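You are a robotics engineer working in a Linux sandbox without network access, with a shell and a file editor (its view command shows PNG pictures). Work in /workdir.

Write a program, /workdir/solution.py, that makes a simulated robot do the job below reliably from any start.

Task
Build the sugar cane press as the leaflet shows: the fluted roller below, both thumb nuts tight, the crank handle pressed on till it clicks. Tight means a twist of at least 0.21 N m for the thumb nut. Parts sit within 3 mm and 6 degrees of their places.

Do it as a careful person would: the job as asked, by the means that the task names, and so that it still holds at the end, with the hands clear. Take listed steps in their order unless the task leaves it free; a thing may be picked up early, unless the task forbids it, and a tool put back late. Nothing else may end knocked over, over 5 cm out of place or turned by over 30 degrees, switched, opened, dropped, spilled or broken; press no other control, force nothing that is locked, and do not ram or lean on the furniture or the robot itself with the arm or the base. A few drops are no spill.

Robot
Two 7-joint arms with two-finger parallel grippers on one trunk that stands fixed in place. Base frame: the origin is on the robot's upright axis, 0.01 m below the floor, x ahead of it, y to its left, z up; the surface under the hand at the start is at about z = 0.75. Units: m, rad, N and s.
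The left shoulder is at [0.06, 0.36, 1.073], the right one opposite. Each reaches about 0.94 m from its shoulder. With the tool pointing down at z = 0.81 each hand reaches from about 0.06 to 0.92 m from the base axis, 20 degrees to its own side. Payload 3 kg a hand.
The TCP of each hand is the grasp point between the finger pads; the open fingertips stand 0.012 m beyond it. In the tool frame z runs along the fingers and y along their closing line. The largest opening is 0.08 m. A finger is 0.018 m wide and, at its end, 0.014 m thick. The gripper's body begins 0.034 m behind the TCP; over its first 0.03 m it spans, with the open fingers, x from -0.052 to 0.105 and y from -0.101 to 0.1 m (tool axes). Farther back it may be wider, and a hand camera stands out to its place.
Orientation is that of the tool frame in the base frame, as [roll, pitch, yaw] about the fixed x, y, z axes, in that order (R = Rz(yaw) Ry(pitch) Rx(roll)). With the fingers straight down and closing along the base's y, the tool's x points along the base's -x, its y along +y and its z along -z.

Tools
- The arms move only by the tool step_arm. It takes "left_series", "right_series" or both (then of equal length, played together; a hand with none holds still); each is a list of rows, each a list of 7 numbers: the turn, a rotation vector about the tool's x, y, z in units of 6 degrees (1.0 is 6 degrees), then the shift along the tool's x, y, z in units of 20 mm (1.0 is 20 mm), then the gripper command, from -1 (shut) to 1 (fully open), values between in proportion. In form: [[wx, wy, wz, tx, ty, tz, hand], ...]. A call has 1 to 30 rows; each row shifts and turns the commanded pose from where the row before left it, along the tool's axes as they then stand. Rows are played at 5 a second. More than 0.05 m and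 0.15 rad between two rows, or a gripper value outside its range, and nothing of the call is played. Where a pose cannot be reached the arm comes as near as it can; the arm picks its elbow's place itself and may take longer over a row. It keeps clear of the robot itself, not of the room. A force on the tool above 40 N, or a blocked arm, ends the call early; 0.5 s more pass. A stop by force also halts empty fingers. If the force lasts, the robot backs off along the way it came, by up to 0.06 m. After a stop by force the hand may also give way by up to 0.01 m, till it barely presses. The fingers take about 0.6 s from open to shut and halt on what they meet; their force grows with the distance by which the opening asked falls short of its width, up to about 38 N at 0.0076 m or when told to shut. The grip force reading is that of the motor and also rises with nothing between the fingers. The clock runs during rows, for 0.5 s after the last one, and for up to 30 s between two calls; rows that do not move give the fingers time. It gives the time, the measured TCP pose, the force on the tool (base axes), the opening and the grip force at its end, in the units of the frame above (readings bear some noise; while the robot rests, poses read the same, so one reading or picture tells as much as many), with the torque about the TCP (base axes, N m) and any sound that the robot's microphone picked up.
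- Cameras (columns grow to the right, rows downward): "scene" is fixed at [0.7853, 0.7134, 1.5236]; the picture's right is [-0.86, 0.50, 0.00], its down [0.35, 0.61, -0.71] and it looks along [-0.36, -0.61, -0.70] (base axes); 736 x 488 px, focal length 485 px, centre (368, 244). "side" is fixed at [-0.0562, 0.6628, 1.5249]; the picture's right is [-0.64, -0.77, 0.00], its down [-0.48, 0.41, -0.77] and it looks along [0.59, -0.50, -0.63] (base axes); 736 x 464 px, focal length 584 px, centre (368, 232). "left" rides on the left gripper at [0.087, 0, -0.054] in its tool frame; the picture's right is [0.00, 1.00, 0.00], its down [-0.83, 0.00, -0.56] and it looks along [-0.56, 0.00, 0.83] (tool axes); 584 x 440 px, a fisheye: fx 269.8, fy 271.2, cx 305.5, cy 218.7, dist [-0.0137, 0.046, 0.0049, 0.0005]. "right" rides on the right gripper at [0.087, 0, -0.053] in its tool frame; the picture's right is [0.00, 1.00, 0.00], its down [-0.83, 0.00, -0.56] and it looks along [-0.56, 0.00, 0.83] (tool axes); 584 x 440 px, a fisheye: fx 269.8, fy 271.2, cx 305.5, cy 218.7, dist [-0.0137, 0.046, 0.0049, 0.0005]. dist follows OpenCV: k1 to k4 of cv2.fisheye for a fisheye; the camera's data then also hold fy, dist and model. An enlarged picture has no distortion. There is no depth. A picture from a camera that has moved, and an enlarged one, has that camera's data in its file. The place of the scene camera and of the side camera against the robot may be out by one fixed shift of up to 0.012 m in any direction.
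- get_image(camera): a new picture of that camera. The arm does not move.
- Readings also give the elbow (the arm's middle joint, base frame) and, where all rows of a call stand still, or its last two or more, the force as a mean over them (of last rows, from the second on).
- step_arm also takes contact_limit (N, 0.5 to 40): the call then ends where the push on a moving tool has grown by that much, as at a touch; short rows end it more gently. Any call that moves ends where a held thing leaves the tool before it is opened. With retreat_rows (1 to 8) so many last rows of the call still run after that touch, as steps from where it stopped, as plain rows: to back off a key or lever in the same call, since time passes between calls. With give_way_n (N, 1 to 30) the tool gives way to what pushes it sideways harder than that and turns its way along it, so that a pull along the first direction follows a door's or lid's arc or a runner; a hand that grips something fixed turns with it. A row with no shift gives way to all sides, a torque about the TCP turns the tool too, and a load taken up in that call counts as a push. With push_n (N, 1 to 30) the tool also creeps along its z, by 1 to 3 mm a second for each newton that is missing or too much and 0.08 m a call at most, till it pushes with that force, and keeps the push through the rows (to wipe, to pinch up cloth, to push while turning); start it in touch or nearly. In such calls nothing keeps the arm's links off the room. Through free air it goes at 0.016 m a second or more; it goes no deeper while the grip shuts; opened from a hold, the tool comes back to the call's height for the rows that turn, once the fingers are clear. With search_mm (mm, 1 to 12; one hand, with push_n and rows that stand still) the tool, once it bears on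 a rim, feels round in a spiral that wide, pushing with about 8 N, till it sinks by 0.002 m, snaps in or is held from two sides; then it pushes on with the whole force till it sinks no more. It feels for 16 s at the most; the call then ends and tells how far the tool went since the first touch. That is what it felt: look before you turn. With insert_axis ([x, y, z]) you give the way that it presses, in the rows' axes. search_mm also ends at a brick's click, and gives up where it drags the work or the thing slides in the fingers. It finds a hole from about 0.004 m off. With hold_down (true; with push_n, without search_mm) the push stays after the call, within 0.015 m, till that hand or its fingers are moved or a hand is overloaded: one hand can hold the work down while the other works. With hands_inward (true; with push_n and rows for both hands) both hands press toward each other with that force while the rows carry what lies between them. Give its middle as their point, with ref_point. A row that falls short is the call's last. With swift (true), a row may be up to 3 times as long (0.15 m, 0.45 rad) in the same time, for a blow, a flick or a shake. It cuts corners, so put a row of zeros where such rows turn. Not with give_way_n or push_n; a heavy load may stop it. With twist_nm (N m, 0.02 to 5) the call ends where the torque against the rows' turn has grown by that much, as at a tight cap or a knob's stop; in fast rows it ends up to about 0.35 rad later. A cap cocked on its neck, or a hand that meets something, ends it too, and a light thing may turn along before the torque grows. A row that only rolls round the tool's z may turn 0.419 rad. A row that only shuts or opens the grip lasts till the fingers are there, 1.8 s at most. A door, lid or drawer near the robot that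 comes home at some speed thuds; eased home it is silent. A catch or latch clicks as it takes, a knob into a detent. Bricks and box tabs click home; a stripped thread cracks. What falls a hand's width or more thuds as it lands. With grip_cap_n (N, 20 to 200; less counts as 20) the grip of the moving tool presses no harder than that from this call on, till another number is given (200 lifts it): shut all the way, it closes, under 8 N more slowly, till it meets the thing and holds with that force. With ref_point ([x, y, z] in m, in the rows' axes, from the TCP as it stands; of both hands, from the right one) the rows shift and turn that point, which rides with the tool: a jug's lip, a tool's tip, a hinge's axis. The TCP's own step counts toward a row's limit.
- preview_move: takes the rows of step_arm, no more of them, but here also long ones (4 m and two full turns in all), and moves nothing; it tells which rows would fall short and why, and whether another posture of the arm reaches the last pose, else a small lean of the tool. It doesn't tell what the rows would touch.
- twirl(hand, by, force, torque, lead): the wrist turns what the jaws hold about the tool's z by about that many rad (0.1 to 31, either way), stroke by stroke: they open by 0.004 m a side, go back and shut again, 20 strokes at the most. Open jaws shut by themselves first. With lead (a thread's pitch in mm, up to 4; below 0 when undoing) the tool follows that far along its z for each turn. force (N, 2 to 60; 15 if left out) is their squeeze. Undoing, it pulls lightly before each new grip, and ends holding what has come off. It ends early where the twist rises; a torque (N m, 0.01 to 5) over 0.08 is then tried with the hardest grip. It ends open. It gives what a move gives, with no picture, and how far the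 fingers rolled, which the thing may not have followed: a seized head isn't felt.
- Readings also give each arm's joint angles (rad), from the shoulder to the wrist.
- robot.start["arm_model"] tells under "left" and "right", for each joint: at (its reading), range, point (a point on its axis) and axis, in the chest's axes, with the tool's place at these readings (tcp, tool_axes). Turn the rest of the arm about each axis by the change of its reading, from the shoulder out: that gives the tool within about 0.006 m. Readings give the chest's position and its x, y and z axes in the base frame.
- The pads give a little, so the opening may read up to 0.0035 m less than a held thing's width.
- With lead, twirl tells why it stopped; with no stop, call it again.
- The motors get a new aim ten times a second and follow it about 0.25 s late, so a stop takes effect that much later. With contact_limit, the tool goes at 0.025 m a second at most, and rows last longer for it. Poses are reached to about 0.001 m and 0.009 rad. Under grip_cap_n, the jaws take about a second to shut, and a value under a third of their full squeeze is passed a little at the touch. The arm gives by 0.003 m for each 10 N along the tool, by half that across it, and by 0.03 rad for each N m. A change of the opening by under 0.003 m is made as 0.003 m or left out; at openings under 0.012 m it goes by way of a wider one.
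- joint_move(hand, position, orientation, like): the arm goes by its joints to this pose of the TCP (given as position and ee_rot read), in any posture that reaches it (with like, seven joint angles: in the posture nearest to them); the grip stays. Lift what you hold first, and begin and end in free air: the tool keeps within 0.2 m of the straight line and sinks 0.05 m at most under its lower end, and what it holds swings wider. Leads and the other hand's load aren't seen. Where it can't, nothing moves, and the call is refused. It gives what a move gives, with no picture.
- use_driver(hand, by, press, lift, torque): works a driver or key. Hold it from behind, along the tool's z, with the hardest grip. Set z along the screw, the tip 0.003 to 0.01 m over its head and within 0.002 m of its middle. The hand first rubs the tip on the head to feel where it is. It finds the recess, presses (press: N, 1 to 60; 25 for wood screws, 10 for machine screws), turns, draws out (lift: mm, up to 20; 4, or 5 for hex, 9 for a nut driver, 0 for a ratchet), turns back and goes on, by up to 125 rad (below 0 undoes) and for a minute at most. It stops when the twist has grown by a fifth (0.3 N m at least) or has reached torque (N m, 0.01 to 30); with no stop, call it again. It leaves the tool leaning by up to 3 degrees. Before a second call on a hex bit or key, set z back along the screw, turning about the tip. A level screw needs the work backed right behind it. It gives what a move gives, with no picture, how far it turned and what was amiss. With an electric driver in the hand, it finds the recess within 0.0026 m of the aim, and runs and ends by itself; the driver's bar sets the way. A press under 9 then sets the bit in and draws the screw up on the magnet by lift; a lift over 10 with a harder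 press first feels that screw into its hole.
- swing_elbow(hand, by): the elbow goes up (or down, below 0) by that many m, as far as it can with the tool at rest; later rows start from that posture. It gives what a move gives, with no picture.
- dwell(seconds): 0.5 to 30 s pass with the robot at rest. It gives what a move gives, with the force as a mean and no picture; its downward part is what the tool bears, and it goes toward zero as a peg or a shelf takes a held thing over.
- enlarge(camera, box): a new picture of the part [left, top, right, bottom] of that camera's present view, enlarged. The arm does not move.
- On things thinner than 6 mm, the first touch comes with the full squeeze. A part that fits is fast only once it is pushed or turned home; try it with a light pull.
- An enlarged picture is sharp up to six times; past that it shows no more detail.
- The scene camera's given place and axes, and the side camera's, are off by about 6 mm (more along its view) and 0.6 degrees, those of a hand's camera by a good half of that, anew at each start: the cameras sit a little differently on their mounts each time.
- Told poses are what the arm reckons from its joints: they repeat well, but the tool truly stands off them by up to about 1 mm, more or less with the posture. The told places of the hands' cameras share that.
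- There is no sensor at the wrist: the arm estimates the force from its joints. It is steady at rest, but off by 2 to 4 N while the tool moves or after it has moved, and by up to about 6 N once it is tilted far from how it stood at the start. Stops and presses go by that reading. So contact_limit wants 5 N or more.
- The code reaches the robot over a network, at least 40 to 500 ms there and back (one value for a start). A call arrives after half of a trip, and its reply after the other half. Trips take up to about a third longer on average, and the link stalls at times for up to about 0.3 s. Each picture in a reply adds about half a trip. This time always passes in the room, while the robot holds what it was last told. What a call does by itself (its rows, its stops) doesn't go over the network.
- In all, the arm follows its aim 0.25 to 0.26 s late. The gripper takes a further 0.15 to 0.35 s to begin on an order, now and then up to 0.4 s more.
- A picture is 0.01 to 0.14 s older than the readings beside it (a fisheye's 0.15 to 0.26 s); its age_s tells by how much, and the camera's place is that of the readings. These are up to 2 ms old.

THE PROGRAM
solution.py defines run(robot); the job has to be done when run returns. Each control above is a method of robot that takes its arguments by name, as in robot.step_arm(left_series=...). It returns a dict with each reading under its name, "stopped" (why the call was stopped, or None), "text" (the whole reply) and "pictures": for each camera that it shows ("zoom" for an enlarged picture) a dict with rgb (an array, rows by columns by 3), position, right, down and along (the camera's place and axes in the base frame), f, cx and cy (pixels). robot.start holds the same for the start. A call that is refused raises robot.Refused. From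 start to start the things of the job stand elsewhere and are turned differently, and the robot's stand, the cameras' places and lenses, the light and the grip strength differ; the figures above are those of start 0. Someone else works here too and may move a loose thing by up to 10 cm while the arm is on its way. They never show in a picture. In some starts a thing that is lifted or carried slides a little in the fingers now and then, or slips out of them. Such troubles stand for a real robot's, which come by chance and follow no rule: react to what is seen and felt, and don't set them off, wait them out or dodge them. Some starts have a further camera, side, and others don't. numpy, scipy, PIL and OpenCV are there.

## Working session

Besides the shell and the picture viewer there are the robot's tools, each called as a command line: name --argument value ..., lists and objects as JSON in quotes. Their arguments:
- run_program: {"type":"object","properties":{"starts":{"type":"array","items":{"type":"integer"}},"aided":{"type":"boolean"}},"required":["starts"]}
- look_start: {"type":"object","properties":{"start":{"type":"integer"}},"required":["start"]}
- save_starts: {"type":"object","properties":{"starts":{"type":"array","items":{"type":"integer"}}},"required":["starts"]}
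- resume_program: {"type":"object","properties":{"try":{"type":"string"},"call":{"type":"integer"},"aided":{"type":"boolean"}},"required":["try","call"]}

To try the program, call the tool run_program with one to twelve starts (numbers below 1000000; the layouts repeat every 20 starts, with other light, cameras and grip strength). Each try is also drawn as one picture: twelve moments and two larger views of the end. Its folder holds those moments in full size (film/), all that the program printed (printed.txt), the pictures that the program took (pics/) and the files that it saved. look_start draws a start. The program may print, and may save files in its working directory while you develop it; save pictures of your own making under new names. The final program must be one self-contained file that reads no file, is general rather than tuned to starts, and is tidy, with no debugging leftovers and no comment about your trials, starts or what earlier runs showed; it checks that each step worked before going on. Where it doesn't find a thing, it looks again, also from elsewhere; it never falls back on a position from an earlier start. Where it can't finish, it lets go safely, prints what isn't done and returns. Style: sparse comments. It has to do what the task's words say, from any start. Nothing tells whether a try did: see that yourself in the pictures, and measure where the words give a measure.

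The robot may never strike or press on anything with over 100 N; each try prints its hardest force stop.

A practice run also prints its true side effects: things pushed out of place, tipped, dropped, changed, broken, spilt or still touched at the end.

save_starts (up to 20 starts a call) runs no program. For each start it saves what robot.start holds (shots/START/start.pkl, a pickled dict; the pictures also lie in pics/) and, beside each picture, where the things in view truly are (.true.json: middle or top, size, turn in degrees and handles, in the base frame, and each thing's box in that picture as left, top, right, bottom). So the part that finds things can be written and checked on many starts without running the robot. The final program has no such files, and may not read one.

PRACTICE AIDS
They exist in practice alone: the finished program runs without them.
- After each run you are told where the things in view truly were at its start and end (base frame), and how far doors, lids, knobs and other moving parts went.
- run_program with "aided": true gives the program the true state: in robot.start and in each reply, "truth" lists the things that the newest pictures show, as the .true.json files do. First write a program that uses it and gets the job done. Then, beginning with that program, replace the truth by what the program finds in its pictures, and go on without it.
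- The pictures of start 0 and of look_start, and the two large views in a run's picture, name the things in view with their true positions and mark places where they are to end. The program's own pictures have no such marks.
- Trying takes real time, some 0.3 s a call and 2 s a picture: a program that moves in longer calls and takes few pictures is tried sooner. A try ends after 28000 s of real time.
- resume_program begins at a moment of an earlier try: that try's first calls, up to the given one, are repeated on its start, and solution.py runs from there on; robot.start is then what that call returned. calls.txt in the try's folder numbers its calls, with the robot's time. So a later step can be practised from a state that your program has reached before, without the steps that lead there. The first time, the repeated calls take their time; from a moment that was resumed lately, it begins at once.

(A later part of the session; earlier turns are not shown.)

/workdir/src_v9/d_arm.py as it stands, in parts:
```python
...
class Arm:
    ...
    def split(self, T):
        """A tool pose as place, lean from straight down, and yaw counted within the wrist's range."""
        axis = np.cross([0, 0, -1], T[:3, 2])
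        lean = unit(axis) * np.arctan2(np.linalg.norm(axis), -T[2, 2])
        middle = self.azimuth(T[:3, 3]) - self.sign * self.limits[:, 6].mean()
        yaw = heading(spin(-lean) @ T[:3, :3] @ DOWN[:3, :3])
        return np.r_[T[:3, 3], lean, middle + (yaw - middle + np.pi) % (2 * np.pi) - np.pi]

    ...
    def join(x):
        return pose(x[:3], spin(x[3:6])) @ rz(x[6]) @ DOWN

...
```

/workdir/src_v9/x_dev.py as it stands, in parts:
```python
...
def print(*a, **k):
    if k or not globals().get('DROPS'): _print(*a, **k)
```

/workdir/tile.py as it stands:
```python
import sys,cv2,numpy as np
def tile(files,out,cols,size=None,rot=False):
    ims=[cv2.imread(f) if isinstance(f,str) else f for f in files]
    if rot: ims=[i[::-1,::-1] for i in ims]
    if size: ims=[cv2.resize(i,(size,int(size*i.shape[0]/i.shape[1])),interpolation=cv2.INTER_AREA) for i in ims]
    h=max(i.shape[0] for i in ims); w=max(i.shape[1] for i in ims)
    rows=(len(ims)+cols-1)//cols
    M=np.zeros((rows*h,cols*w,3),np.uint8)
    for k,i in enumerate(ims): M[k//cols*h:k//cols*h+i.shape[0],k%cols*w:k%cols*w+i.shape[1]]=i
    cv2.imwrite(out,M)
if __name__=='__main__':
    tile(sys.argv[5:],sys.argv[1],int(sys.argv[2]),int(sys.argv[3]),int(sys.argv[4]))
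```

View /workdir/runs/044_start316/film.png

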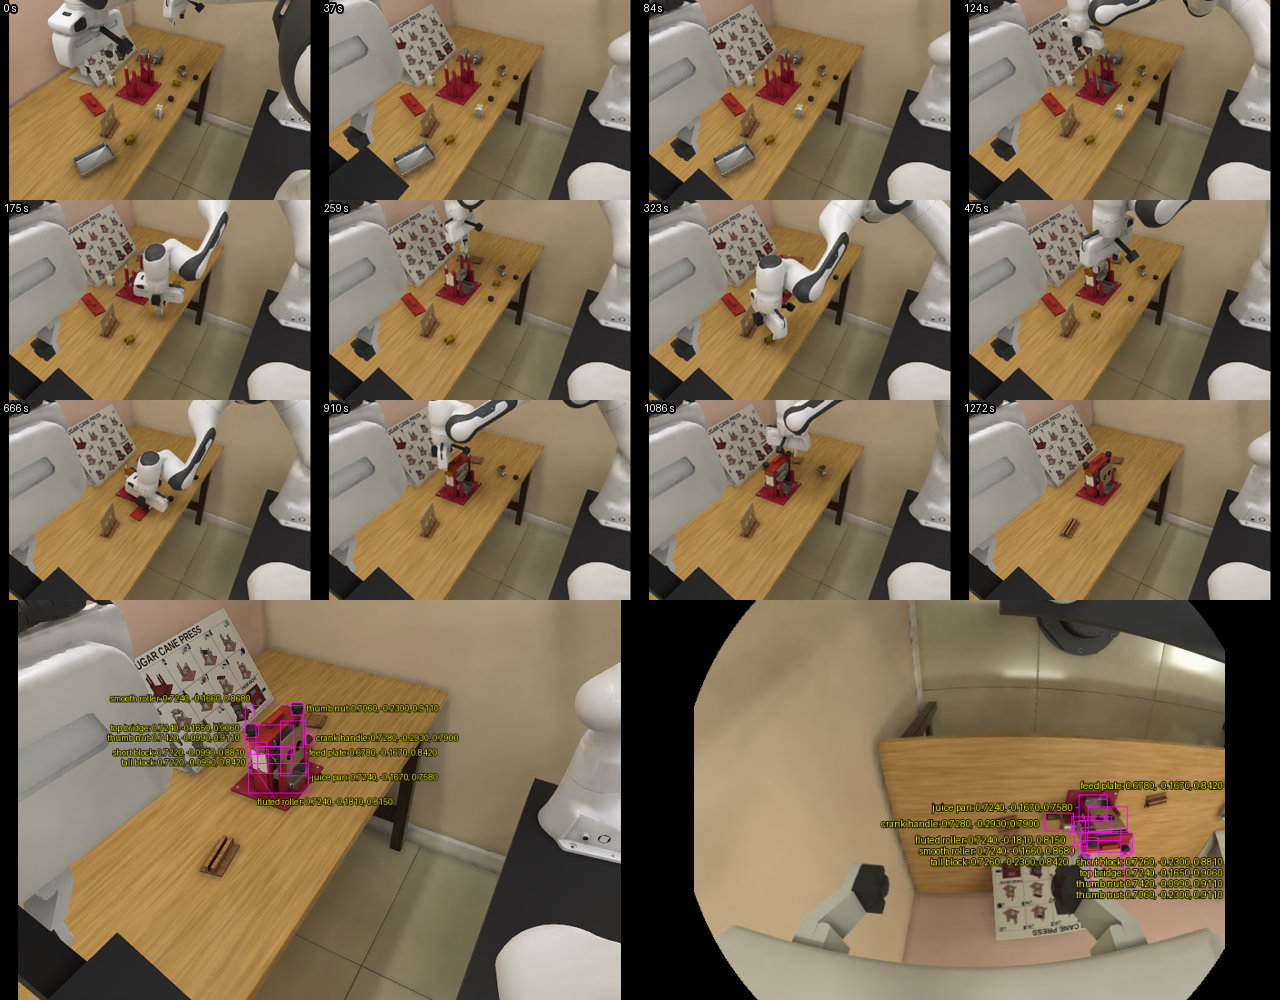

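```bash
cd /workdir && cat > chk.py <<'EOF'
import sys,re,numpy as np
# reads 'START: truly, at the end' lines from stdin; prints each part's offset from its seat in mm
W={'juice pan':[(0,0,22)],'fluted roller':[(0,-17.5,79.3)],'smooth roller':[(0,0,132.3)],'tall block':[(0,65,106),(0,-65,106)],
'short block':[(0,65,144.4),(0,-65,144.4)],'top bridge':[(0,0,170)],'feed plate':[(-46,0,106)],'thumb nut':[(20,65,175),(-20,-65,175)],'crank handle':[(0,-129.7,54)]}
for line in sys.stdin:
    P=[(m[0].strip(),np.array(eval(m[1]))*1000,float(m[2])) for m in re.findall(r'([a-z ]+?) middle (\[.*?\]), turned (-?[\d.]+)',line)]
    if not P: continue
    fix=[p for n,p,_ in P if n in('thumb nut','tall block','short block','top bridge')]
    c=np.mean(fix,0); c[2]=np.mean([p[2]-W[n][0][2] for n,p,_ in P if n in W])
    nuts=sorted([p for n,p,_ in P if n=='thumb nut'],key=lambda p:p[1]); d=nuts[1]-nuts[0]
    a=np.arctan2(d[1],d[0])-np.arctan2(130,40); R=np.array([[np.cos(a),np.sin(a),0],[-np.sin(a),np.cos(a),0],[0,0,1]])
    out=[]
    for n,p,t in P:
        if n not in W: continue
        q=R@(p-c); e=min((q-w for w in W[n]),key=np.linalg.norm)
        out.append('%s %.1f'%(n.split()[0][:5],np.linalg.norm(e))+('' if n in('thumb nut',) else '/%d'%abs((t-np.degrees(a)+45)%90-45)))
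    print(line.split(':')[0],' '.join(out))
EOF
python3 chk.py <<'EOF'
310: juice pan middle [0.569, -0.082, 0.76], turned 94.0 degrees; fluted roller middle [0.57, -0.102, 0.817], turned -175.0 degrees; smooth roller middle [0.569, -0.083, 0.87], turned -175.0 degrees; tall block middle [0.574, -0.149, 0.844], turned -85.0 degrees; short block middle [0.564, -0.019, 0.883], turned 96.0 degrees; tall block middle [0.563, -0.019, 0.844], turned 95.0 degrees; short block middle [0.574, -0.149, 0.883], turned -86.0 degrees; top bridge middle [0.57, -0.084, 0.908], turned -85.0 degrees; feed plate middle [0.523, -0.087, 0.844], turned -85.0 degrees; thumb nut middle [0.584, -0.018, 0.913], turned 145.0 degrees; thumb nut middle [0.554, -0.15, 0.913], turned 153.0 degrees; crank handle middle [0.579, -0.213, 0.792], turned 9.0 degrees
311: juice pan middle [0.518, -0.161, 0.758], turned 94.0 degrees; fluted roller middle [0.52, -0.18, 0.815], turned -176.0 degrees; smooth roller middle [0.519, -0.161, 0.868], turned 4.0 degrees; tall block middle [0.514, -0.096, 0.842], turned -85.0 degrees; short block middle [0.513, -0.097, 0.88], turned 94.0 degrees; tall block middle [0.524, -0.226, 0.842], turned -86.0 degrees; short block middle [0.523, -0.226, 0.88], turned -86.0 degrees; top bridge middle [0.518, -0.161, 0.906], turned -86.0 degrees; feed plate middle [0.473, -0.165, 0.842], turned -86.0 degrees; thumb nut middle [0.533, -0.095, 0.911], turned 7.0 degrees; thumb nut middle [0.503, -0.228, 0.911], turned 0.0 degrees; crank handle middle [0.529, -0.291, 0.79], turned 5.0 degrees
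312: juice pan middle [0.487, -0.092, 0.759], turned 92.0 degrees; fluted roller middle [0.489, -0.11, 0.817], turned -178.0 degrees; smooth roller middle [0.489, -0.092, 0.87], turned -178.0 degrees; tall block middle [0.486, -0.027, 0.844], turned 93.0 degrees; short block middle [0.491, -0.157, 0.882], turned -87.0 degrees; tall block middle [0.492, -0.157, 0.844], turned -88.0 degrees; short block middle [0.486, -0.026, 0.882], turned 93.0 degrees; top bridge middle [0.489, -0.092, 0.908], turned -87.0 degrees; feed plate middle [0.443, -0.095, 0.844], turned 92.0 degrees; thumb nut middle [0.471, -0.158, 0.913], turned -156.0 degrees; thumb nut middle [0.506, -0.026, 0.913], turned -49.0 degrees; crank handle middle [0.494, -0.222, 0.792], turned 5.0 degrees
313: juice pan middle [0.518, -0.081, 0.755], turned 84.0 degrees; fluted roller middle [0.515, -0.098, 0.812], turned 174.0 degrees; smooth roller middle [0.517, -0.08, 0.865], turned 174.0 degrees; tall block middle [0.524, -0.016, 0.839], turned -96.0 degrees; short block middle [0.524, -0.016, 0.878], turned -97.0 degrees; tall block middle [0.51, -0.145, 0.839], turned -96.0 degrees; short block middle [0.51, -0.145, 0.878], turned -97.0 degrees; top bridge middle [0.518, -0.081, 0.903], turned 83.0 degrees; feed plate middle [0.471, -0.076, 0.839], turned -96.0 degrees; thumb nut middle [0.49, -0.143, 0.908], turned 126.0 degrees; thumb nut middle [0.544, -0.018, 0.908], turned 33.0 degrees; crank handle middle [0.503, -0.209, 0.787], turned -6.0 degrees
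314: juice pan middle [0.577, -0.201, 0.771], turned -97.0 degrees; fluted roller middle [0.574, -0.22, 0.829], turned 173.0 degrees; smooth roller middle [0.576, -0.202, 0.882], turned 174.0 degrees; tall block middle [0.569, -0.267, 0.856], turned 84.0 degrees; short block middle [0.569, -0.267, 0.894], turned -97.0 degrees; tall block middle [0.584, -0.137, 0.856], turned -96.0 degrees; short block middle [0.584, -0.137, 0.894], turned 85.0 degrees; top bridge middle [0.577, -0.202, 0.92], turned 83.0 degrees; feed plate middle [0.531, -0.198, 0.856], turned 83.0 degrees; thumb nut middle [0.604, -0.14, 0.925], turned 71.0 degrees; thumb nut middle [0.549, -0.264, 0.925], turned -79.0 degrees; crank handle middle [0.562, -0.331, 0.804], turned 9.0 degrees
315: juice pan middle [0.461, -0.172, 0.757], turned -94.0 degrees; fluted roller middle [0.46, -0.19, 0.815], turned 177.0 degrees; smooth roller middle [0.461, -0.173, 0.868], turned 177.0 degrees; tall block middle [0.457, -0.237, 0.842], turned 87.0 degrees; short block middle [0.464, -0.108, 0.88], turned -94.0 degrees; tall block middle [0.465, -0.107, 0.842], turned -93.0 degrees; short block middle [0.458, -0.237, 0.88], turned 87.0 degrees; top bridge middle [0.461, -0.173, 0.906], turned -94.0 degrees; feed plate middle [0.415, -0.169, 0.842], turned 87.0 degrees; thumb nut middle [0.437, -0.236, 0.911], turned -170.0 degrees; thumb nut middle [0.485, -0.108, 0.911], turned -92.0 degrees; crank handle middle [0.455, -0.302, 0.79], turned -3.0 degrees
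316: juice pan middle [0.724, -0.167, 0.758], turned 91.0 degrees; fluted roller middle [0.724, -0.181, 0.815], turned -178.0 degrees; smooth roller middle [0.724, -0.166, 0.868], turned -178.0 degrees; tall block middle [0.722, -0.099, 0.842], turned 92.0 degrees; short block middle [0.726, -0.23, 0.881], turned -89.0 degrees; tall block middle [0.726, -0.23, 0.842], turned -88.0 degrees; short block middle [0.722, -0.099, 0.881], turned -88.0 degrees; top bridge middle [0.724, -0.165, 0.906], turned 92.0 degrees; feed plate middle [0.678, -0.167, 0.842], turned -88.0 degrees; thumb nut middle [0.742, -0.099, 0.911], turned 99.0 degrees; thumb nut middle [0.706, -0.23, 0.911], turned -99.0 degrees; crank handle middle [0.728, -0.293, 0.79], turned 2.0 degrees
317: juice pan middle [0.513, -0.118, 0.757], turned 84.0 degrees; fluted roller middle [0.511, -0.137, 0.814], turned 174.0 degrees; smooth roller middle [0.513, -0.118, 0.867], turned -6.0 degrees; tall block middle [0.506, -0.183, 0.841], turned 84.0 degrees; short block middle [0.506, -0.182, 0.879], turned 84.0 degrees; tall block middle [0.52, -0.053, 0.841], turned -96.0 degrees; short block middle [0.52, -0.053, 0.879], turned -96.0 degrees; top bridge middle [0.514, -0.119, 0.905], turned 84.0 degrees; feed plate middle [0.468, -0.113, 0.841], turned -96.0 degrees; thumb nut middle [0.54, -0.056, 0.91], turned -30.0 degrees; thumb nut middle [0.486, -0.181, 0.91], turned -26.0 degrees; crank handle middle [0.5, -0.248, 0.789], turned -6.0 degrees
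318: juice pan middle [0.507, -0.19, 0.772], turned 93.0 degrees; fluted roller middle [0.508, -0.208, 0.83], turned -177.0 degrees; smooth roller middle [0.507, -0.189, 0.883], turned 3.0 degrees; tall block middle [0.511, -0.254, 0.856], turned 93.0 degrees; short block middle [0.51, -0.255, 0.895], turned -87.0 degrees; tall block middle [0.504, -0.124, 0.856], turned 93.0 degrees; short block middle [0.504, -0.125, 0.895], turned 92.0 degrees; top bridge middle [0.508, -0.19, 0.92], turned -87.0 degrees; feed plate middle [0.461, -0.192, 0.857], turned -87.0 degrees; thumb nut middle [0.491, -0.256, 0.925], turned 1.0 degrees; thumb nut middle [0.524, -0.124, 0.925], turned 64.0 degrees; crank handle middle [0.514, -0.319, 0.805], turned 3.0 degrees
319: juice pan middle [0.484, -0.114, 0.76], turned -89.0 degrees; fluted roller middle [0.483, -0.131, 0.818], turned -179.0 degrees; smooth roller middle [0.483, -0.113, 0.871], turned -179.0 degrees; tall block middle [0.482, -0.048, 0.845], turned 91.0 degrees; short block middle [0.481, -0.049, 0.883], turned -89.0 degrees; tall block middle [0.484, -0.179, 0.845], turned -89.0 degrees; short block middle [0.484, -0.179, 0.883], turned 90.0 degrees; top bridge middle [0.483, -0.114, 0.909], turned 91.0 degrees; feed plate middle [0.437, -0.115, 0.845], turned -89.0 degrees; thumb nut middle [0.464, -0.179, 0.914], turned -163.0 degrees; thumb nut middle [0.502, -0.048, 0.914], turned 74.0 degrees; crank handle middle [0.485, -0.243, 0.793], turned 3.0 degrees
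EOF
cat m3.py; cut -c1-170 runs/044_start316/calls.txt | sed -n 55,110p
```

```text
310 juice 2.0/0 flute 0.7/0 smoot 1.1/0 tall 0.2/0 short 0.6/1 tall 1.1/0 short 0.6/0 top 1.0/0 feed 0.5/0 thumb 0.3 thumb 0.3 crank 0.4/4
311 juice 0.4/0 flute 1.3/0 smoot 0.8/0 tall 0.8/0 short 0.7/0 tall 0.8/0 short 0.4/0 top 0.4/0 feed 0.6/0 thumb 0.3 thumb 0.5 crank 0.9/0
312 juice 1.9/0 flute 0.8/0 smoot 0.3/0 tall 0.3/0 short 0.4/0 tall 0.8/0 short 0.9/0 top 0.4/0 feed 1.4/0 thumb 0.5 thumb 0.3 crank 0.6/2
313 juice 1.0/0 flute 0.4/0 smoot 0.7/0 tall 0.2/0 short 0.6/0 tall 0.2/0 short 0.6/0 top 1.0/0 feed 0.6/0 thumb 0.2 thumb 0.2 crank 0.5/0
314 juice 1.4/0 flute 0.8/0 smoot 0.6/0 tall 0.5/0 short 0.5/0 tall 0.6/0 short 0.6/1 top 0.5/0 feed 1.5/0 thumb 0.3 thumb 0.3 crank 0.9/15
315 juice 0.8/0 flute 0.3/0 smoot 0.7/0 tall 0.3/0 short 1.1/0 tall 0.5/0 short 1.0/0 top 0.7/0 feed 0.6/0 thumb 0.2 thumb 0.7 crank 1.8/0
316 juice 2.4/0 flute 1.2/0 smoot 1.5/0 tall 0.6/0 short 0.7/0 tall 0.5/0 short 0.8/0 top 0.4/0 feed 1.0/0 thumb 0.1 thumb 0.2 crank 1.2/0
317 juice 0.2/0 flute 1.5/0 smoot 0.3/0 tall 0.3/0 short 0.8/0 tall 0.6/0 short 0.6/0 top 1.2/0 feed 0.6/0 thumb 0.3 thumb 0.5 crank 1.4/0
318 juice 0.6/0 flute 0.9/0 smoot 0.9/0 tall 0.7/0 short 1.0/0 tall 0.9/0 short 0.3/1 top 0.7/0 feed 0.8/0 thumb 0.5 thumb 0.5 crank 0.8/0
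319 juice 1.4/0 flute 0.3/0 smoot 0.7/0 tall 0.8/0 short 0.9/0 tall 0.4/0 short 0.4/0 top 0.4/0 feed 0.6/0 thumb 0.2 thumb 0.5 crank 0.4/2
import sys,glob,os,cv2
from tile import tile
def files(d):
    calls=[int(l.split()[0]) for l in open(d+'/calls.txt') if 'enlarge' in l]
    f=sorted(glob.glob(d+'/pics/*_zoom.png'),key=lambda f:int(os.path.basename(f).split('_')[0]))
    return dict(zip(calls[::-1],f[::-1]))
if __name__=='__main__':
    ims=[]
    for a in sys.argv[2:]:
        s,c=a.split('@'); F=files('runs/%s_start%s'%(sys.argv[1],s)); k=[x for x in sorted(F) if x>=int(c)][0]
        im=cv2.imread(F[k])[::-1,::-1]
        sc=400/max(im.shape[:2]); im=cv2.resize(im,None,fx=sc,fy=sc,interpolation=cv2.INTER_AREA)
        cv2.putText(im,'%s@%d'%(s,k),(4,16),0,0.55,(255,255,0),2); ims.append(im)
    tile(ims,'pics/m2.png',3)
55 84.5 s preview_move
56 90.8 s step_arm
57 90.8 s enlarge
58 93.6 s step_arm
59 93.7 s enlarge
60 95.8 s step_arm
61 97.2 s step_arm
62 100.1 s step_arm
63 101.7 s step_arm
64 102.2 s preview_move
65 108.8 s step_arm
66 111.2 s step_arm
67 111.3 s enlarge
68 111.5 s enlarge
69 113.2 s step_arm
70 117.6 s step_arm
71 118.6 s step_arm
72 118.7 s enlarge
73 118.8 s enlarge
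74 120.8 s step_arm
75 122.3 s step_arm
76 124.2 s step_arm
77 124.2 s enlarge
78 126.1 s preview_move
79 130.0 s step_arm
80 130.1 s enlarge
81 132.6 s step_arm
82 132.7 s enlarge
83 134.4 s step_arm
84 135.8 s step_arm
85 138.4 s step_arm
86 140.0 s step_arm
87 140.6 s preview_move
88 147.2 s step_arm
89 148.0 s step_arm
90 148.1 s enlarge
91 148.2 s enlarge
92 150.0 s step_arm
93 154.6 s step_arm
94 154.7 s enlarge
95 154.8 s enlarge
96 156.6 s step_arm
97 158.7 s step_arm
98 160.1 s step_arm
99 161.7 s step_arm
100 163.3 s step_arm
101 163.4 s enlarge
102 166.0 s preview_move
103 169.1 s step_arm
104 169.2 s enlarge
105 171.9 s step_arm
106 171.9 s enlarge
107 173.9 s step_arm
108 175.3 s step_arm
109 178.1 s step_arm
110 179.7 s step_arm
```

```bash
cd /workdir && cat marg.py; cat src/b_parts.py
```

```text
import glob,sys,collections,re,numpy as np
D=collections.defaultdict(list)
for d in sorted(sum((glob.glob('runs/%s_*'%r) for r in sys.argv[1:]),[])):
    kind=None; chaos=False; first=0
    for l in open(d+'/log.txt'):
        w=l.split()
        if len(w)<3: continue
        tag=d[-3:]+'@'+w[0]
        if w[1]=='STEP': kind=w[3]; chaos=False; first=0
        if w[1]=='CHAOS' or 'left the tool' in l: chaos=True
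        if w[1]=='found' and kind is None: D['survey',w[2]].append((float(w[-1]),tag))
        if w[1]=='sighted' and not chaos and first<2 and float(w[2])>0.25: D['sight%d'%first,kind].append((float(w[2]),tag)); first+=1
        if w[1]=='in' and w[2]=='hand': D['hand',kind].append((max(float(x) for x in w[3:5] if x[0]!='['),tag))
        if w[1]=='frame': D['frame',kind].append((float(w[2]),tag))
        if w[1]=='seated': D['seat',kind].append((float(w[2]),tag))
        if w[1]=='hung': D['hung',kind].append((float(w[2]),tag))
for k in sorted(D):
    v=sorted(D[k])
    if v[0][0]<0.66: print(*k,len(v),'med %.2f'%v[len(v)//2][0],*['%.2f(%s)'%x for x in v[:4]])
# ---------------------------------------------------------------- the kit (mm)
# Press axes: x from the feed plate to the back, y from the crank along the rollers, z up from the table.

SIGNS = list(itertools.product((1, -1), repeat=2))


def frame_solids():
    solids = [box(-79.9, 79.9, -94.9, 94.9, 0, 8, 3)]
    for a, b in SIGNS:
        solids += [disc(67 * a, 82 * b, 4.5, 8, 9.5), box(13.15 * a, 26.9 * a, 60.03 * b, 69.97 * b, 8, 157.3, 1.1),
                   box(-46 + 3.25 * a, -46 + 7.3 * a, 45.1 * b, 58.95 * b, 8, 99.8)]
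    saddle = [(8, -19), (79.9, -19)] + arc(79.9, 0, 7.35, 270, 90, 15) + [(79.9, 19), (8, 19)]
    for a in (1, -1):
        solids += [disc(20 * a, 65 * a, 3, 157.3, 180, 1), box(66.7 * a, 71.3 * a, -30, 30, 8, 13.5, 0.5),
                   Prism([saddle], 54 * a, 76 * a, axis=1),
                   box(-49.25, -42.75, 54 * a, 58.95 * a, 8, 96.1), box(-49.25, -42.75, 45.1 * a, 54 * a, 8, 56)]
    return solids


def block_solids(height, saddle):
    top = arc(0, height, 7.37, 360, 180, 15) if saddle else []
    core = [(-12.55, 0)] + arc(0, 0, 7.37, 180, 0, 15) + [(12.55, 0), (12.55, height)] + top + [(-12.55, height)]
    cheeks = [box(12.55 * a, 19 * a, 5.7 * b, 11 * b, 0, height, 0.87) for a, b in SIGNS]
    return [Prism([[(z, x) for x, z in core[::-1]]], -11, 11, axis=1)] + cheeks


def roller_solids(radius, reach):
    return [shaft(radius, -39.4, 39.4, bevel=0.5), shaft(11, -52, 52, bevel=1), shaft(6.9, -reach, 76, bevel=0.5)]


FRAME = Model(frame_solids())
LONG_END = Model([shaft(6.9, -96, -76), shaft(4.8, -111, -96, bevel=1)], 1.03)
ROLLER_REST = Model([box(-43, 43, -37, 37, -31.2, -18.2)])
PLATE_REST = Model([box(-25, 25, -45, 45, -6, 0, 0.5)] + [box(3 * a, 12 * a, -45, 45, 0, 18, 1) for a in (1, -1)])
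LEAFLET = Model([Prism([[(0, -96), (265, 53), (0, 96)]], -210, 210, axis=1)], 6.1)
SURROUNDINGS = Model([box(420, 520, -720, 900, 0, 900), box(-700, 420, -720, -620, 0, 900),
                      box(-250, 420, 630, 900, 0, 120)], 20)
BENCH_TOP = np.array([(-0.25, -0.62), (0.42, 0.63)])

HALF_TURN = [np.eye(4), rz(np.pi)]
TILTS = (0, 7, -7, 14, -14, 22, -22, 30, -30, 38, -38)
STEEP = (0, 12, -12, 24, -24, 36, -36, 48, -48)
ALL_ROUND = (*range(0, 360, 18), 45, 135, 225, 315)


def flipped(symmetries, height):
    return symmetries + [S @ shift(z=height * MM) @ rx(np.pi) for S in symmetries]


class Hold:
    """The tool's pose G in a part's axes, the part's width there, and the openings to take it and to let it go."""

    def __init__(self, G, width, cost, spare=0.016):
        self.G, self.width, self.cost = G, width, cost
        self.wide, self.loose = min(max(width + spare, 0.024), 0.08), min(max(width + 0.007, 0.013), 0.08)

    def fits(self, width):
        return max(self.width - 4.5 * MM, 0.8 * MM) < width < self.width + 2 * MM


def holds(points, across, width, tilts=TILTS, cost=0.0):
    """Holds at the points (the best first) with the fingers closing along x or y, tilted about that line."""
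    yaws = {"x": (90, 270), "y": (0, 180)}[across]
    turns = [rz(yaw * DEG) @ ry(tilt * DEG) @ DOWN for yaw in yaws for tilt in tilts]
    return [Hold(pose(np.multiply(point, MM)) @ turn, width * MM, cost + 0.1 * ((k + 1) // 2) ** 2)
            for k, point in enumerate(points) for turn in turns]


def holds_round(middle, size, across, cost=0.0):
    """Holds on a block with the fingers closing along one axis (0 to 2), at its faces and at its edges."""
    line, u, v = np.roll(np.eye(3), -across, 0)
    found = []
    for out in (u, -u, v, -v, u + v, u - v, v - u, -u - v):
        at_face = out @ out == 1
        insets, tilts = ((8, 0), (0, 18, -18, 36, -36)) if at_face else ((3,), (0, 9, -9, 27, -27, 45, -45))
        for inset, tilt, y in itertools.product(insets, tilts, (line, -line)):
            z = spin(tilt * DEG * line) @ unit(-out)
            G = pose((middle + out * (np.divide(size, 2) - inset)) * MM, np.c_[np.cross(y, z), y, z])
            found.append(Hold(G, size[across] * MM, cost + 0.03 * (8 - inset)))
    return found


class Kind:
    """A sort of part.

    seats: its places in the press. faces: (turn, yaw period) of the ways it can lie, the usual one first.
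    fitting, moving: the holds for putting it into its seat, and for setting it down elsewhere or on another face.
    stages: heights over the seat at which it is lined up. play: how nearly it has to be lined up.
    short: how far from its seat it may be let go, to slide or be turned home.
    rest: what it usually lies on, and raised: by how much that lifts it.
    """

    def __init__(self, name, model, symmetries, seats, faces, fitting, moving, stages,
                 play=0.35, short=0, rest=None, raised=0):
        self.name, self.model, self.symmetries, self.rest = name, model, symmetries, rest
        self.seats = [pose(np.array(seat) * MM) for seat in seats]
        self.faces = [(model.standing(turn), period * DEG) for turn, period in faces]
        self.fitting, self.moving, twins = fitting, [], np.zeros((1, 4, 4))
        for hold in moving:
            if np.abs(twins - hold.G).max((1, 2)).min() > 1e-4:
                self.moving.append(hold)
                twins = np.vstack([twins, np.array(symmetries) @ hold.G])
        self.stages, self.play, self.short, self.raised = np.array(stages) * MM, play * MM, short * MM, raised * MM


UPRIGHT, ON_SIDE, ON_END, UPTURNED = np.eye(4), rx(np.pi / 2), ry(np.pi / 2), rx(np.pi)
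ROLLED = [ry(angle * DEG) for angle in range(0, 360, 15)]

PAN = Kind(
    "juice pan",
    Model([Prism([rounded(64.8, 40.6, 8), rounded(63.8, 39.6, 7)[::-1]], 3, 27.7),
           Prism([rounded(64.8, 40.6, 8)], 0, 3, bevel=3)]),
    HALF_TURN, seats=[(0, 0, 8)], faces=[(UPRIGHT, 180)],
    fitting=[hold for x in (63.6, -63.6) for hold in holds([(x, y, 22) for y in (0, 12, -12)], "x", 3)],
    moving=holds([(x, 39.4, 22) for x in (0, 22, -22, 44, -44)], "y", 3)
    + holds([(63.6, y, 22) for y in (0, 20, -20)], "x", 3),
    stages=(105, 14), play=0.6)
FLUTED = Kind(
    "fluted roller", Model(roller_solids(23.7, 96) + [shaft(4.8, -111, -96, bevel=1)], 1.53),
    ROLLED, seats=[(0, 0, 79.6)], faces=[(UPRIGHT, 360)],
    fitting=holds([(0, y, 2) for y in (-2, -8, 6)], "x", 47.4),
    moving=holds([(0, y, 2) for y in (-2, -16, 14, -30, 30)], "x", 47.4, STEEP),
    stages=(95, 18), play=0.7, rest=ROLLER_REST, raised=7.5)
SMOOTH = Kind(
    "smooth roller", Model(roller_solids(24, 76), 1.53),
    [S @ roll for S in HALF_TURN for roll in ROLLED], seats=[(0, 0, 132.6)], faces=[(UPRIGHT, 180)],
    fitting=holds([(0, y, 2) for y in (0, -7, 7)], "x", 48),
    moving=holds([(0, y, 2) for y in (0, 15, 30)], "x", 48, STEEP),
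    stages=(42, 18), play=0.7, rest=ROLLER_REST, raised=7.2)
TALL = Kind(
    "tall block", Model(block_solids(53, True), 1.03),
    flipped(HALF_TURN, 53), seats=[(0, 65, 80), (0, -65, 80)], faces=[(UPRIGHT, 180), (ON_SIDE, 180), (ON_END, 180)],
    fitting=holds([(0, 0, 48)], "y", 22),
    moving=[hold for k in range(3) for hold in holds_round((0, 0, 26.5), (38, 22, 53), k, 0.5 * (k == 2))],
    stages=(106, 82), short=26)
SHORT = Kind(
    "short block", Model(block_solids(23.6, False), 1.03),
    HALF_TURN, seats=[(0, 65, 133), (0, -65, 133)],
    faces=[(UPRIGHT, 180), (ON_SIDE, 360), (ON_END, 360), (UPTURNED, 180)],
    fitting=holds([(0, 0, 26)], "y", 22),
    moving=[hold for k in range(3) for hold in holds_round((0, 0, 11.8), (38, 22, 23.6), k, 0.5 * (k == 2))],
    stages=(53, 29), short=16)
BRIDGE = Kind(
    "top bridge",
    Model([Prism([rect(-28, 28, -80, 80), arc(20, 65, 3.85)[::-1], arc(-20, -65, 3.85)[::-1]], 0, 8),
           box(-7, 7, -29.8, 29.8, 8, 26, 2.5)], 1.53),
    HALF_TURN, seats=[(0, 0, 157.3)], faces=[(UPRIGHT, 180), (UPTURNED, 180)],
    fitting=holds([(0, 0, 25)], "x", 14),
    moving=holds([(0, 0, 25), (0, 18, 25)], "x", 14, STEEP) + holds([(0, 0, 25)], "y", 59.6)
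    + holds([(0, 45, 14)], "x", 56, STEEP, 0.5) + holds([(0, y, 1) for y in (0, 20, 45)], "x", 56, np.add(TILTS, 180)),
    stages=(38, 27))
NUT = Kind(
    "thumb nut", Model([disc(0, 0, 13.9, 6.5, 20.2, 2), disc(0, 0, 8.9, 0, 6.5)], 1.03, rough=0.65),
    [rz(angle * DEG) for angle in range(0, 360, 15)], seats=[(20, 65, 165.3), (-20, -65, 165.3)],
    faces=[(UPRIGHT, 1), (UPTURNED, 1), (ON_SIDE, 360), (rx(53 * DEG), 360)],
    fitting=holds([(0, 0, 16)], "x", 27.8, TILTS[:7])[:7],
    moving=holds_round((0, 0, 11.35), (27.8, 15, 23.7), 0) + holds_round((0, 0, 10.1), (24, 24, 20.2), 2, 0.2)[:2],
    stages=(30, 19), short=7)
PLATE = Kind(
    "feed plate",
    Model([Prism([rect(-52, 52, 0, 100), arc(20, 50.2, 14)[::-1], arc(-20, 50.2, 14)[::-1]], -2.5, 2.5, axis=0)], 1.03),
    flipped(HALF_TURN, 100), seats=[(-46, 0, 56)], faces=[(UPRIGHT, 180), (ON_END, 180)],
    fitting=holds([(0, 0, 100)], "x", 5),
    moving=[Hold(shift(10.9 * MM, 0, 0.05) @ ON_END @ rz(np.pi) @ DOWN, 11.5 * MM, 0, 0.014)],
    stages=(62, 49), short=28, rest=PLATE_REST, raised=6)
CRANK = Kind(
    "crank handle",
    Model([shaft(12, -26, 0, bevel=1), box(0, 58, -26, -20, -8, 8, 0.8), shaft(12, -70, -26, x=50, bevel=4)], 1.03),
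    [np.eye(4)], seats=[(0, -95, 79.6)], faces=[(UPRIGHT, 360), (UPTURNED, 360)],
    fitting=holds([(50, -50, 3)], "x", 24) + holds([(50, -50, -3)], "x", 24, np.add(TILTS, 180)),
    moving=holds([(50, -48, 5), (0, -7, 5)], "x", 24) + holds([(50, -48, -5), (0, -7, -5)], "x", 24, np.add(TILTS, 180))
    + holds([(50, -45, 5), (50, -45, -5)], "y", 50, ALL_ROUND), stages=(31, 20))
ORDER = [PAN, FLUTED, TALL, SMOOTH, SHORT, BRIDGE, NUT, PLATE, CRANK]
SURE = 0.55


class Thing:
    """A model in its place; for a part also how clearly it was seen there, and whether it lies in its usual way."""

    def __init__(self, model, T, kind=None, score=1.0, usual=False):
        self.model, self.T, self.kind, self.score, self.usual = model, T, kind, score, usual

    @property
    def middle(self):
        return carry(self.T, self.model.middle)

    @property
    def bottom(self):
        return self.points()[:, 2].min()

    def points(self, every=1):
        return carry(self.T, self.model.point[::every])

    def distance(self, points, reach):
        return self.model.distance(carry(inv(self.T), points), reach)

    def hides(self, points, eye):
        return self.model.hides(carry(inv(self.T), points), carry(inv(self.T), eye))

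    def cuts(self, other, slack=1.5 * MM):
        inside = np.vstack([self.middle + (self.points(3) - self.middle) * share for share in (0.2, 0.6, 1)])
        return other.distance(inside, 0) < -slack

    def overlaps(self, other):
        return self.cuts(other) or other.cuts(self) or np.linalg.norm(self.middle - other.middle) < 0.02


# ---------------------------------------------------------------- the gripper (mm, tool axes)

def finger_solids(width, grown=0.0):
    g, y = grown, width / MM / 2
    loop = [(y, 12 + g), (y, -6.5 - g), (y + 9 - g, -7.5 - g), (y + 11 - g, -34), (y + 25.5 + g, -34),
            (y + 25.5 + g, -22), (y + 14.5 + g, -6), (y + 14.5 + g, 12 + g)]
    return [Prism([outline], -9.3 - g, 9.3 + g, axis=0) for outline in (loop, [(-u, v) for u, v in loop[::-1]])]


def lattice(x0, x1, y0, y1, z0, z1, step):
    """Points over the faces of a box."""
    axes = [np.linspace(a, b, int(np.ceil((b - a) / step)) + 1) for a, b in ((x0, x1), (y0, y1), (z0, z1))]
    points = np.stack(np.meshgrid(*axes), -1).reshape(-1, 3)
    return points[((points == points.min(0)) | (points == points.max(0))).any(1)] * MM


HAND_BODY = np.vstack([
    lattice(-20, 20, -101, 101, -46, -34, 5), lattice(-24, 24, -101, 101, -70, -58, 12),
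    lattice(-30, 30, -101, 101, -125, -85, 14), lattice(-52, -28, -22, 22, -79, -45, 6),
    carry(shift(0.088, 0, -0.0655) @ ry(-34.4 * DEG), lattice(-12.5, 12.5, -11.5, 11.5, -12.5, 12.5, 5)),
    carry(shift(0.052, 0, -0.080) @ ry(-24 * DEG), lattice(-28, 28, -5, 5, -5, 5, 5)),
    lattice(-44, 44, -44, -20, -150, -102, 12), lattice(-36, 36, -90, -56, -138, -102, 12),
    [np.multiply((*p, -z), MM) for z in range(105, 260, 12) for p in arc(0, 0, 45 + 5 * (z > 160), end=345, step=15)]])

# Middles of spheres that cover the wrist and forearm: toward the elbow, and along the wrist's axis.
FOREARM = np.array([(0, -8), (0, 22), (0, 52), (0, 82),
                    (45, 82), (90, 76), (135, 66), (180, 45), (220, 10), (270, 0)]) * MM
FOREARM_RADIUS = 0.052


def finger_points(width):
    pad = np.vstack([lattice(-9, 9, 0, 14.5, -6.5, 12, 4), lattice(-10, 10, 14, 20, -15, -14, 4),
                     lattice(-10.5, 10.5, 12, 25.5, -34, -22, 5)]) + [0, width / 2, 0]
    return np.vstack([pad, pad * [1, -1, 1]])


def hand_screen(T, width):
    """The parts of the hand that hide things from its camera."""
    return Thing(Model(finger_solids(width, 1.5) + [box(-20, 20, -101, 101, -90, -34.5)], 50), T)
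```

```bash
cd /workdir && for d in runs/035_start* runs/036_start*; do echo "== $d"; awk '/STEP|step/{n++} {print}' $d/printed.txt | grep -m1 -B6 "seated" | grep -E "in hand|settled|lowered|seated" | cut -c1-170; done
```

```text
== runs/035_start181
== runs/035_start183
== runs/035_start185
== runs/035_start187
== runs/035_start189
== runs/035_start191
== runs/035_start193
== runs/035_start195
== runs/035_start197
== runs/035_start199
== runs/036_start200
== runs/036_start202
== runs/036_start204
== runs/036_start206
== runs/036_start208
== runs/036_start210
== runs/036_start212
== runs/036_start214
== runs/036_start216
== runs/036_start218
```

```bash
cd /workdir && for d in runs/035_start* runs/036_start*; do echo "== $d"; grep -m1 -B6 "seated" $d/log.txt | grep -E "in hand|settled|lowered|seated" | tail -4 | cut -c1-130; done
```

```text
== runs/035_start181
  73   in hand 0.86 0.84 0.84 [ 0.48  0.28  0.03 -0.11  0.04  0.12] 
  76   settled [-0.3 -0.2 14.2 -0.2 -0.1 -0.1] [ 0.3  0.9 -1. ]
  77   lowered [ 0.4  0.   0.4 -0.1 -0.1 -0.1] [1.2 2.1 0.3] wanted 0
  81   seated 0.95 [ 0.5  0.6 -0.   0.   0.1  0.2] high 0.9 [ 0.4  0.1  0.8 -0.2  0.2  0.2]
== runs/035_start183
  73   in hand 0.81 0.81 0.81 [ 0.7  -0.31 -0.63  0.03 -0.19  0.3 ] 
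  77   settled [-0.1  0.2 14.   0.3 -0.  -0.3] [-0.3  1.3 -1.7]
  78   lowered [-0.4 -0.4  0.6  0.3 -0.  -0.3] [-0.2  0.8  1.4] wanted 0
  82   seated 0.95 [-0.7  0.2 -0.   0.   0.1  0. ] high 0.74 [ 0.1  0.   0.2 -0.   0.3  0.1]
== runs/035_start185
  72   in hand 0.85 0.85 0.85 [-0.23  0.35 -0.07  0.07 -0.12 -0.02] 
  75   settled [-0.  -0.2 14.2  0.   0.2 -0.1] [ 1.3  1.  -3.1]
  76   lowered [ 0.6 -1.  -0.  -0.4  0.2 -0.1] [-1.1  1.7  2.3] wanted 0
  80   seated 0.93 [ 0.7 -0.5  0.  -0.1 -0.   0.1] high 0.75 [ 0.2 -0.1  1.2 -0.1  0.1 -0.2]
== runs/035_start187
  72   in hand 0.89 0.89 0.89 [ 0.21 -0.4  -0.08 -0.02 -0.04  0.15] 
  72   settled [-0.3  0.1 13.1 -0.   0.1 -0.1] [-1.5  0.6 -1.9]
  73   lowered [ 1.3  0.4 -0.1 -0.   0.1 -0.1] [ 1.1  1.4 -1.2] wanted 0
  77   seated 0.98 [ 0.3  0.  -0.   0.   0.   0. ] high 0.98 [ 0.3  0.  -0.   0.1  0.   0. ]
== runs/035_start189
  72   in hand 0.95 0.95 0.95 [ 0.32  0.21 -0.06 -0.17 -0.02  0.06] 
  74   settled [ 0.1  0.1 14.  -0.1  0.1 -0.3] [-0.6  0.5 -0.9]
  75   lowered [ 0.7  0.6 -0.5 -0.4 -0.  -0.3] [ 0.4 -1.3  3.5] wanted 0
  79   seated 0.98 [ 0.4  1.7  0.  -0.1  0.1 -0.2] high 0.46 [ 0.2  0.2 -0.1 -0.1  0.5 -0.1]
== runs/035_start191
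  72   in hand 0.88 0.88 0.88 [ 0.5   0.06 -0.13  0.01  0.1   0.08] 
  72   settled [ 0.4 -0.2 14.5 -0.  -0.1  0. ] [-0.4 -0.2 -2.6]
  73   lowered [ 0.5  0.5  0.1 -0.  -0.1  0. ] [-0.2  0.1  0.6] wanted 0
  77   seated 0.94 [ 0.6  0.5  0.  -0.1  0.1  0.1] high 0.94 [0.5 0.3 0.  0.3 0.4 0. ]
== runs/035_start193
  71   in hand 0.92 0.92 0.92 [ 0.15 -0.23 -0.   -0.14 -0.13 -0.13] 
  72   settled [ 0.4 -0.3 14.4  0.1 -0.1 -0.1] [ 0.5 -0.1  0.9]
  73   lowered [ 0.7  0.3  0.1  0.1 -0.1  0. ] [-0.3  0.7  1.9] wanted 0
  77   seated 0.97 [ 0.7  0.4 -0.   0.  -0.   0. ] high 0.96 [ 0.5  0.1  0.3 -0.   0.2  0.1]
== runs/035_start195
  75   in hand 0.96 0.94 0.91 [-0.05  0.09  0.02 -0.07  0.   -0.05] 
  78   settled [ 0.2  0.2 13.8 -0.1 -0.1 -0. ] [-0.6  0.4 -1.1]
  79   lowered [ 0.7 -0.5 -0.5 -0.5 -0.1 -0.2] [-0.5  1.5  3.4] wanted 0
  83   seated 0.95 [ 0.7  0.3  0.  -0.1  0.  -0.5] high 0.87 [ 0.4  0.4  0.9 -0.2  0.5 -0.4]
== runs/035_start197
  73   in hand 0.93 0.93 0.93 [ 0.32  0.14  0.01 -0.21  0.09  0.1 ] 
  74   settled [-0.1 -0.5 14.4  0.  -0.  -0.1] [-1.5  1.1 -2.5]
  75   lowered [ 0.2  0.4 -0.1 -0.1 -0.  -0.1] [-1.6  0.7 -0.9] wanted 0
  79   seated 0.98 [ 0.3  0.6 -0.   0.   0.1  0.2] high 0.85 [ 0.3  0.   0.9 -0.4  0.2  0.2]
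== runs/035_start199
  72   in hand 0.9 0.9 0.9 [ 0.8   0.17 -0.23  0.02  0.08  0.65] 
  73   settled [-0.1  0.3 14.1 -0.2  0.2  0.1] [-1.7  0.5 -2.5]
  74   lowered [ 0.4  0.1  0.1 -0.  -0.1  0.1] [0.  0.1 0.8] wanted 0
  78   seated 0.95 [-0.3  0.1 -0.  -0.   0.1  0.9] high 0.8 [ 0.1 -0.2  0.5 -0.1 -0.2  0.6]
== runs/036_start200
  71   in hand 0.94 0.94 0.94 [ 0.25  0.11  0.29 -0.07  0.01  0.16] 
  72   settled [ 0.2 -0.4 13.5 -0.1  0.2  0. ] [-0.9  0.7 -0.6]
  73   lowered [ 0.5  0.1 -0.3  0.   0.1  0.1] [-1.2  0.5  1.7] wanted 0
  77   seated 0.97 [ 0.8 -0.3 -0.   0.   0.1  0.2] high 0.82 [ 0.4 -0.4  0.4 -0.  -0.2  0. ]
== runs/036_start202
  73   in hand 0.88 0.88 0.8 [ 0.94 -0.32 -0.42  0.11  0.2   0.26] 
  74   settled [ 0.3  0.2 14.6  0.3 -0.  -0. ] [ 0.9  0.1 -0.8]
  75   lowered [ 0.6  0.7  0.   0.3 -0.2  0. ] [ 0.9 -1.1  4. ] wanted 0
  79   seated 0.95 [ 0.1  0.8  0.  -0.   0.1  0.9] high 0.81 [ 0.2  0.2  1.7 -0.1 -0.   0.9]
== runs/036_start204
  72   in hand 0.94 0.94 0.94 [ 1.05  0.12 -0.05 -0.24 -0.09  0.07] 
  73   settled [-0.2  0.2 14.6 -0.2 -0.4  0.1] [ 0.9  0.5 -1.8]
  74   lowered [ 1.  -0.   0.5 -0.  -0.4  0.1] [ 0.  -0.7  0.3] wanted 0
  78   seated 0.98 [ 1.1  0.2 -0.   0.1  0.   0.4] high 0.82 [ 0.3 -0.4  1.1 -0.2 -0.3  0.2]
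== runs/036_start206
  71   in hand 0.87 0.87 0.87 [ 0.46 -0.28  0.02 -0.11 -0.11 -0.1 ] 
  71   settled [-0.2 -0.5 13.7  0.2  0.   0. ] [-0.8 -0.8  0. ]
  72   lowered [ 0.1 -0.7 -0.2  0.2 -0.   0. ] [-1.9 -3.4  6. ] wanted 0
  76   seated 0.93 [-0.  -0.3 -0.   0.   0.1  0.2] high 0.97 [ 0.1 -0.1 -0.4  0.2 -0.1  0.1]
== runs/036_start208
  71   in hand 0.9 0.9 0.9 [-0.45 -0.1   0.63 -0.11  0.1  -0.06] 
  72   settled [ 0.   0.5 13.4  0.1 -0.2  0.1] [ 0.8  0.8 -0.4]
  73   lowered [ 0.2 -0.4 -1.   0.  -0.1  0. ] [0.3 0.1 0.7] wanted 0
  77   seated 0.91 [ 0.3  0.8  0.  -0.1  0.   0.1] high 0.87 [ 0.2  0.7  0.3 -0.1  0.2  0. ]
== runs/036_start210
  72   in hand 0.91 0.9 0.9 [ 0.15 -0.09  0.21 -0.06 -0.01 -0.06] 
  73   settled [ 0.   0.3 13.7  0.   0.   0.1] [ 0.4 -2.5  1.6]
  74   lowered [ 0.5  0.1  0.5  0.2 -0.1  0.1] [-1.4 -0.3 -0.4] wanted 0
  78   seated 0.94 [ 0.4  0.2 -0.   0.   0.1  0.4] high 0.94 [ 0.3  0.   0.2 -0.   0.2  0.4]
== runs/036_start212
  74   in hand 0.91 0.9 0.9 [ 0.14  0.28  0.3  -0.09 -0.07  0.04] 
  75   settled [ 0.   0.1 13.5 -0.3  0.   0.1] [0.1 1.7 0.4]
  76   lowered [-0.   0.6  0.5 -0.   0.   0.2] [ 1.5 -0.5  2.1] wanted 0
  80   seated 0.93 [-0.4  0.1 -0.   0.   0.1  0.3] high 0.82 [-0.2 -0.2  0.7 -0.1 -0.3  0.1]
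== runs/036_start214
 100   in hand 0.91 0.91 0.91 [ 0.11 -0.32 -0.07 -0.03 -0.12  0.62] 
 104   settled [-0.  -0.2 13.9 -0.1  0.  -0.2] [ 0.3  0.2 -0.4]
 105   lowered [ 0.8  0.1 -0.   0.1 -0.1 -0.2] [-0.2  1.2 -0.3] wanted 0
 109   seated 0.97 [-0.2  0.2 -0.   0.   0.1  0.9] high 0.84 [ 0.1 -0.2  0.7 -0.2 -0.2  0.7]
== runs/036_start216
  72   in hand 0.87 0.88 0.88 [ 1.29  0.07 -0.53  0.2   0.03  0.3 ] 
  76   settled [ 0.5 -0.  13.8 -0.1  0.   0. ] [-0.1 -0.7  0. ]
  77   lowered [ 0.8  0.3  0.4  0.2 -0.3  0. ] [-0.4 -1.9  4.1] wanted 0
  81   seated 0.97 [0.1 0.5 0.  0.1 0.  1.2] high 0.82 [ 0.3 -0.1  1.3 -0.2 -0.2  0.9]
== runs/036_start218
  80   in hand 0.93 0.93 0.93 [ 0.13 -0.18 -0.06  0.06 -0.24 -0.01] 
  83   settled [ 0.4 -0.1 14.   0.2 -0.1  0. ] [ 0.9 -0.6 -1.1]
  84   lowered [ 0.3  0.3 -0.1 -0.3  0.  -0.1] [0.2 0.4 4. ] wanted 0
  88   seated 0.98 [ 0.2  0.8  0.  -0.1  0.1  0.1] high 0.9 [ 0.1  0.5 -0.   0.1  0.4  0.2]
```

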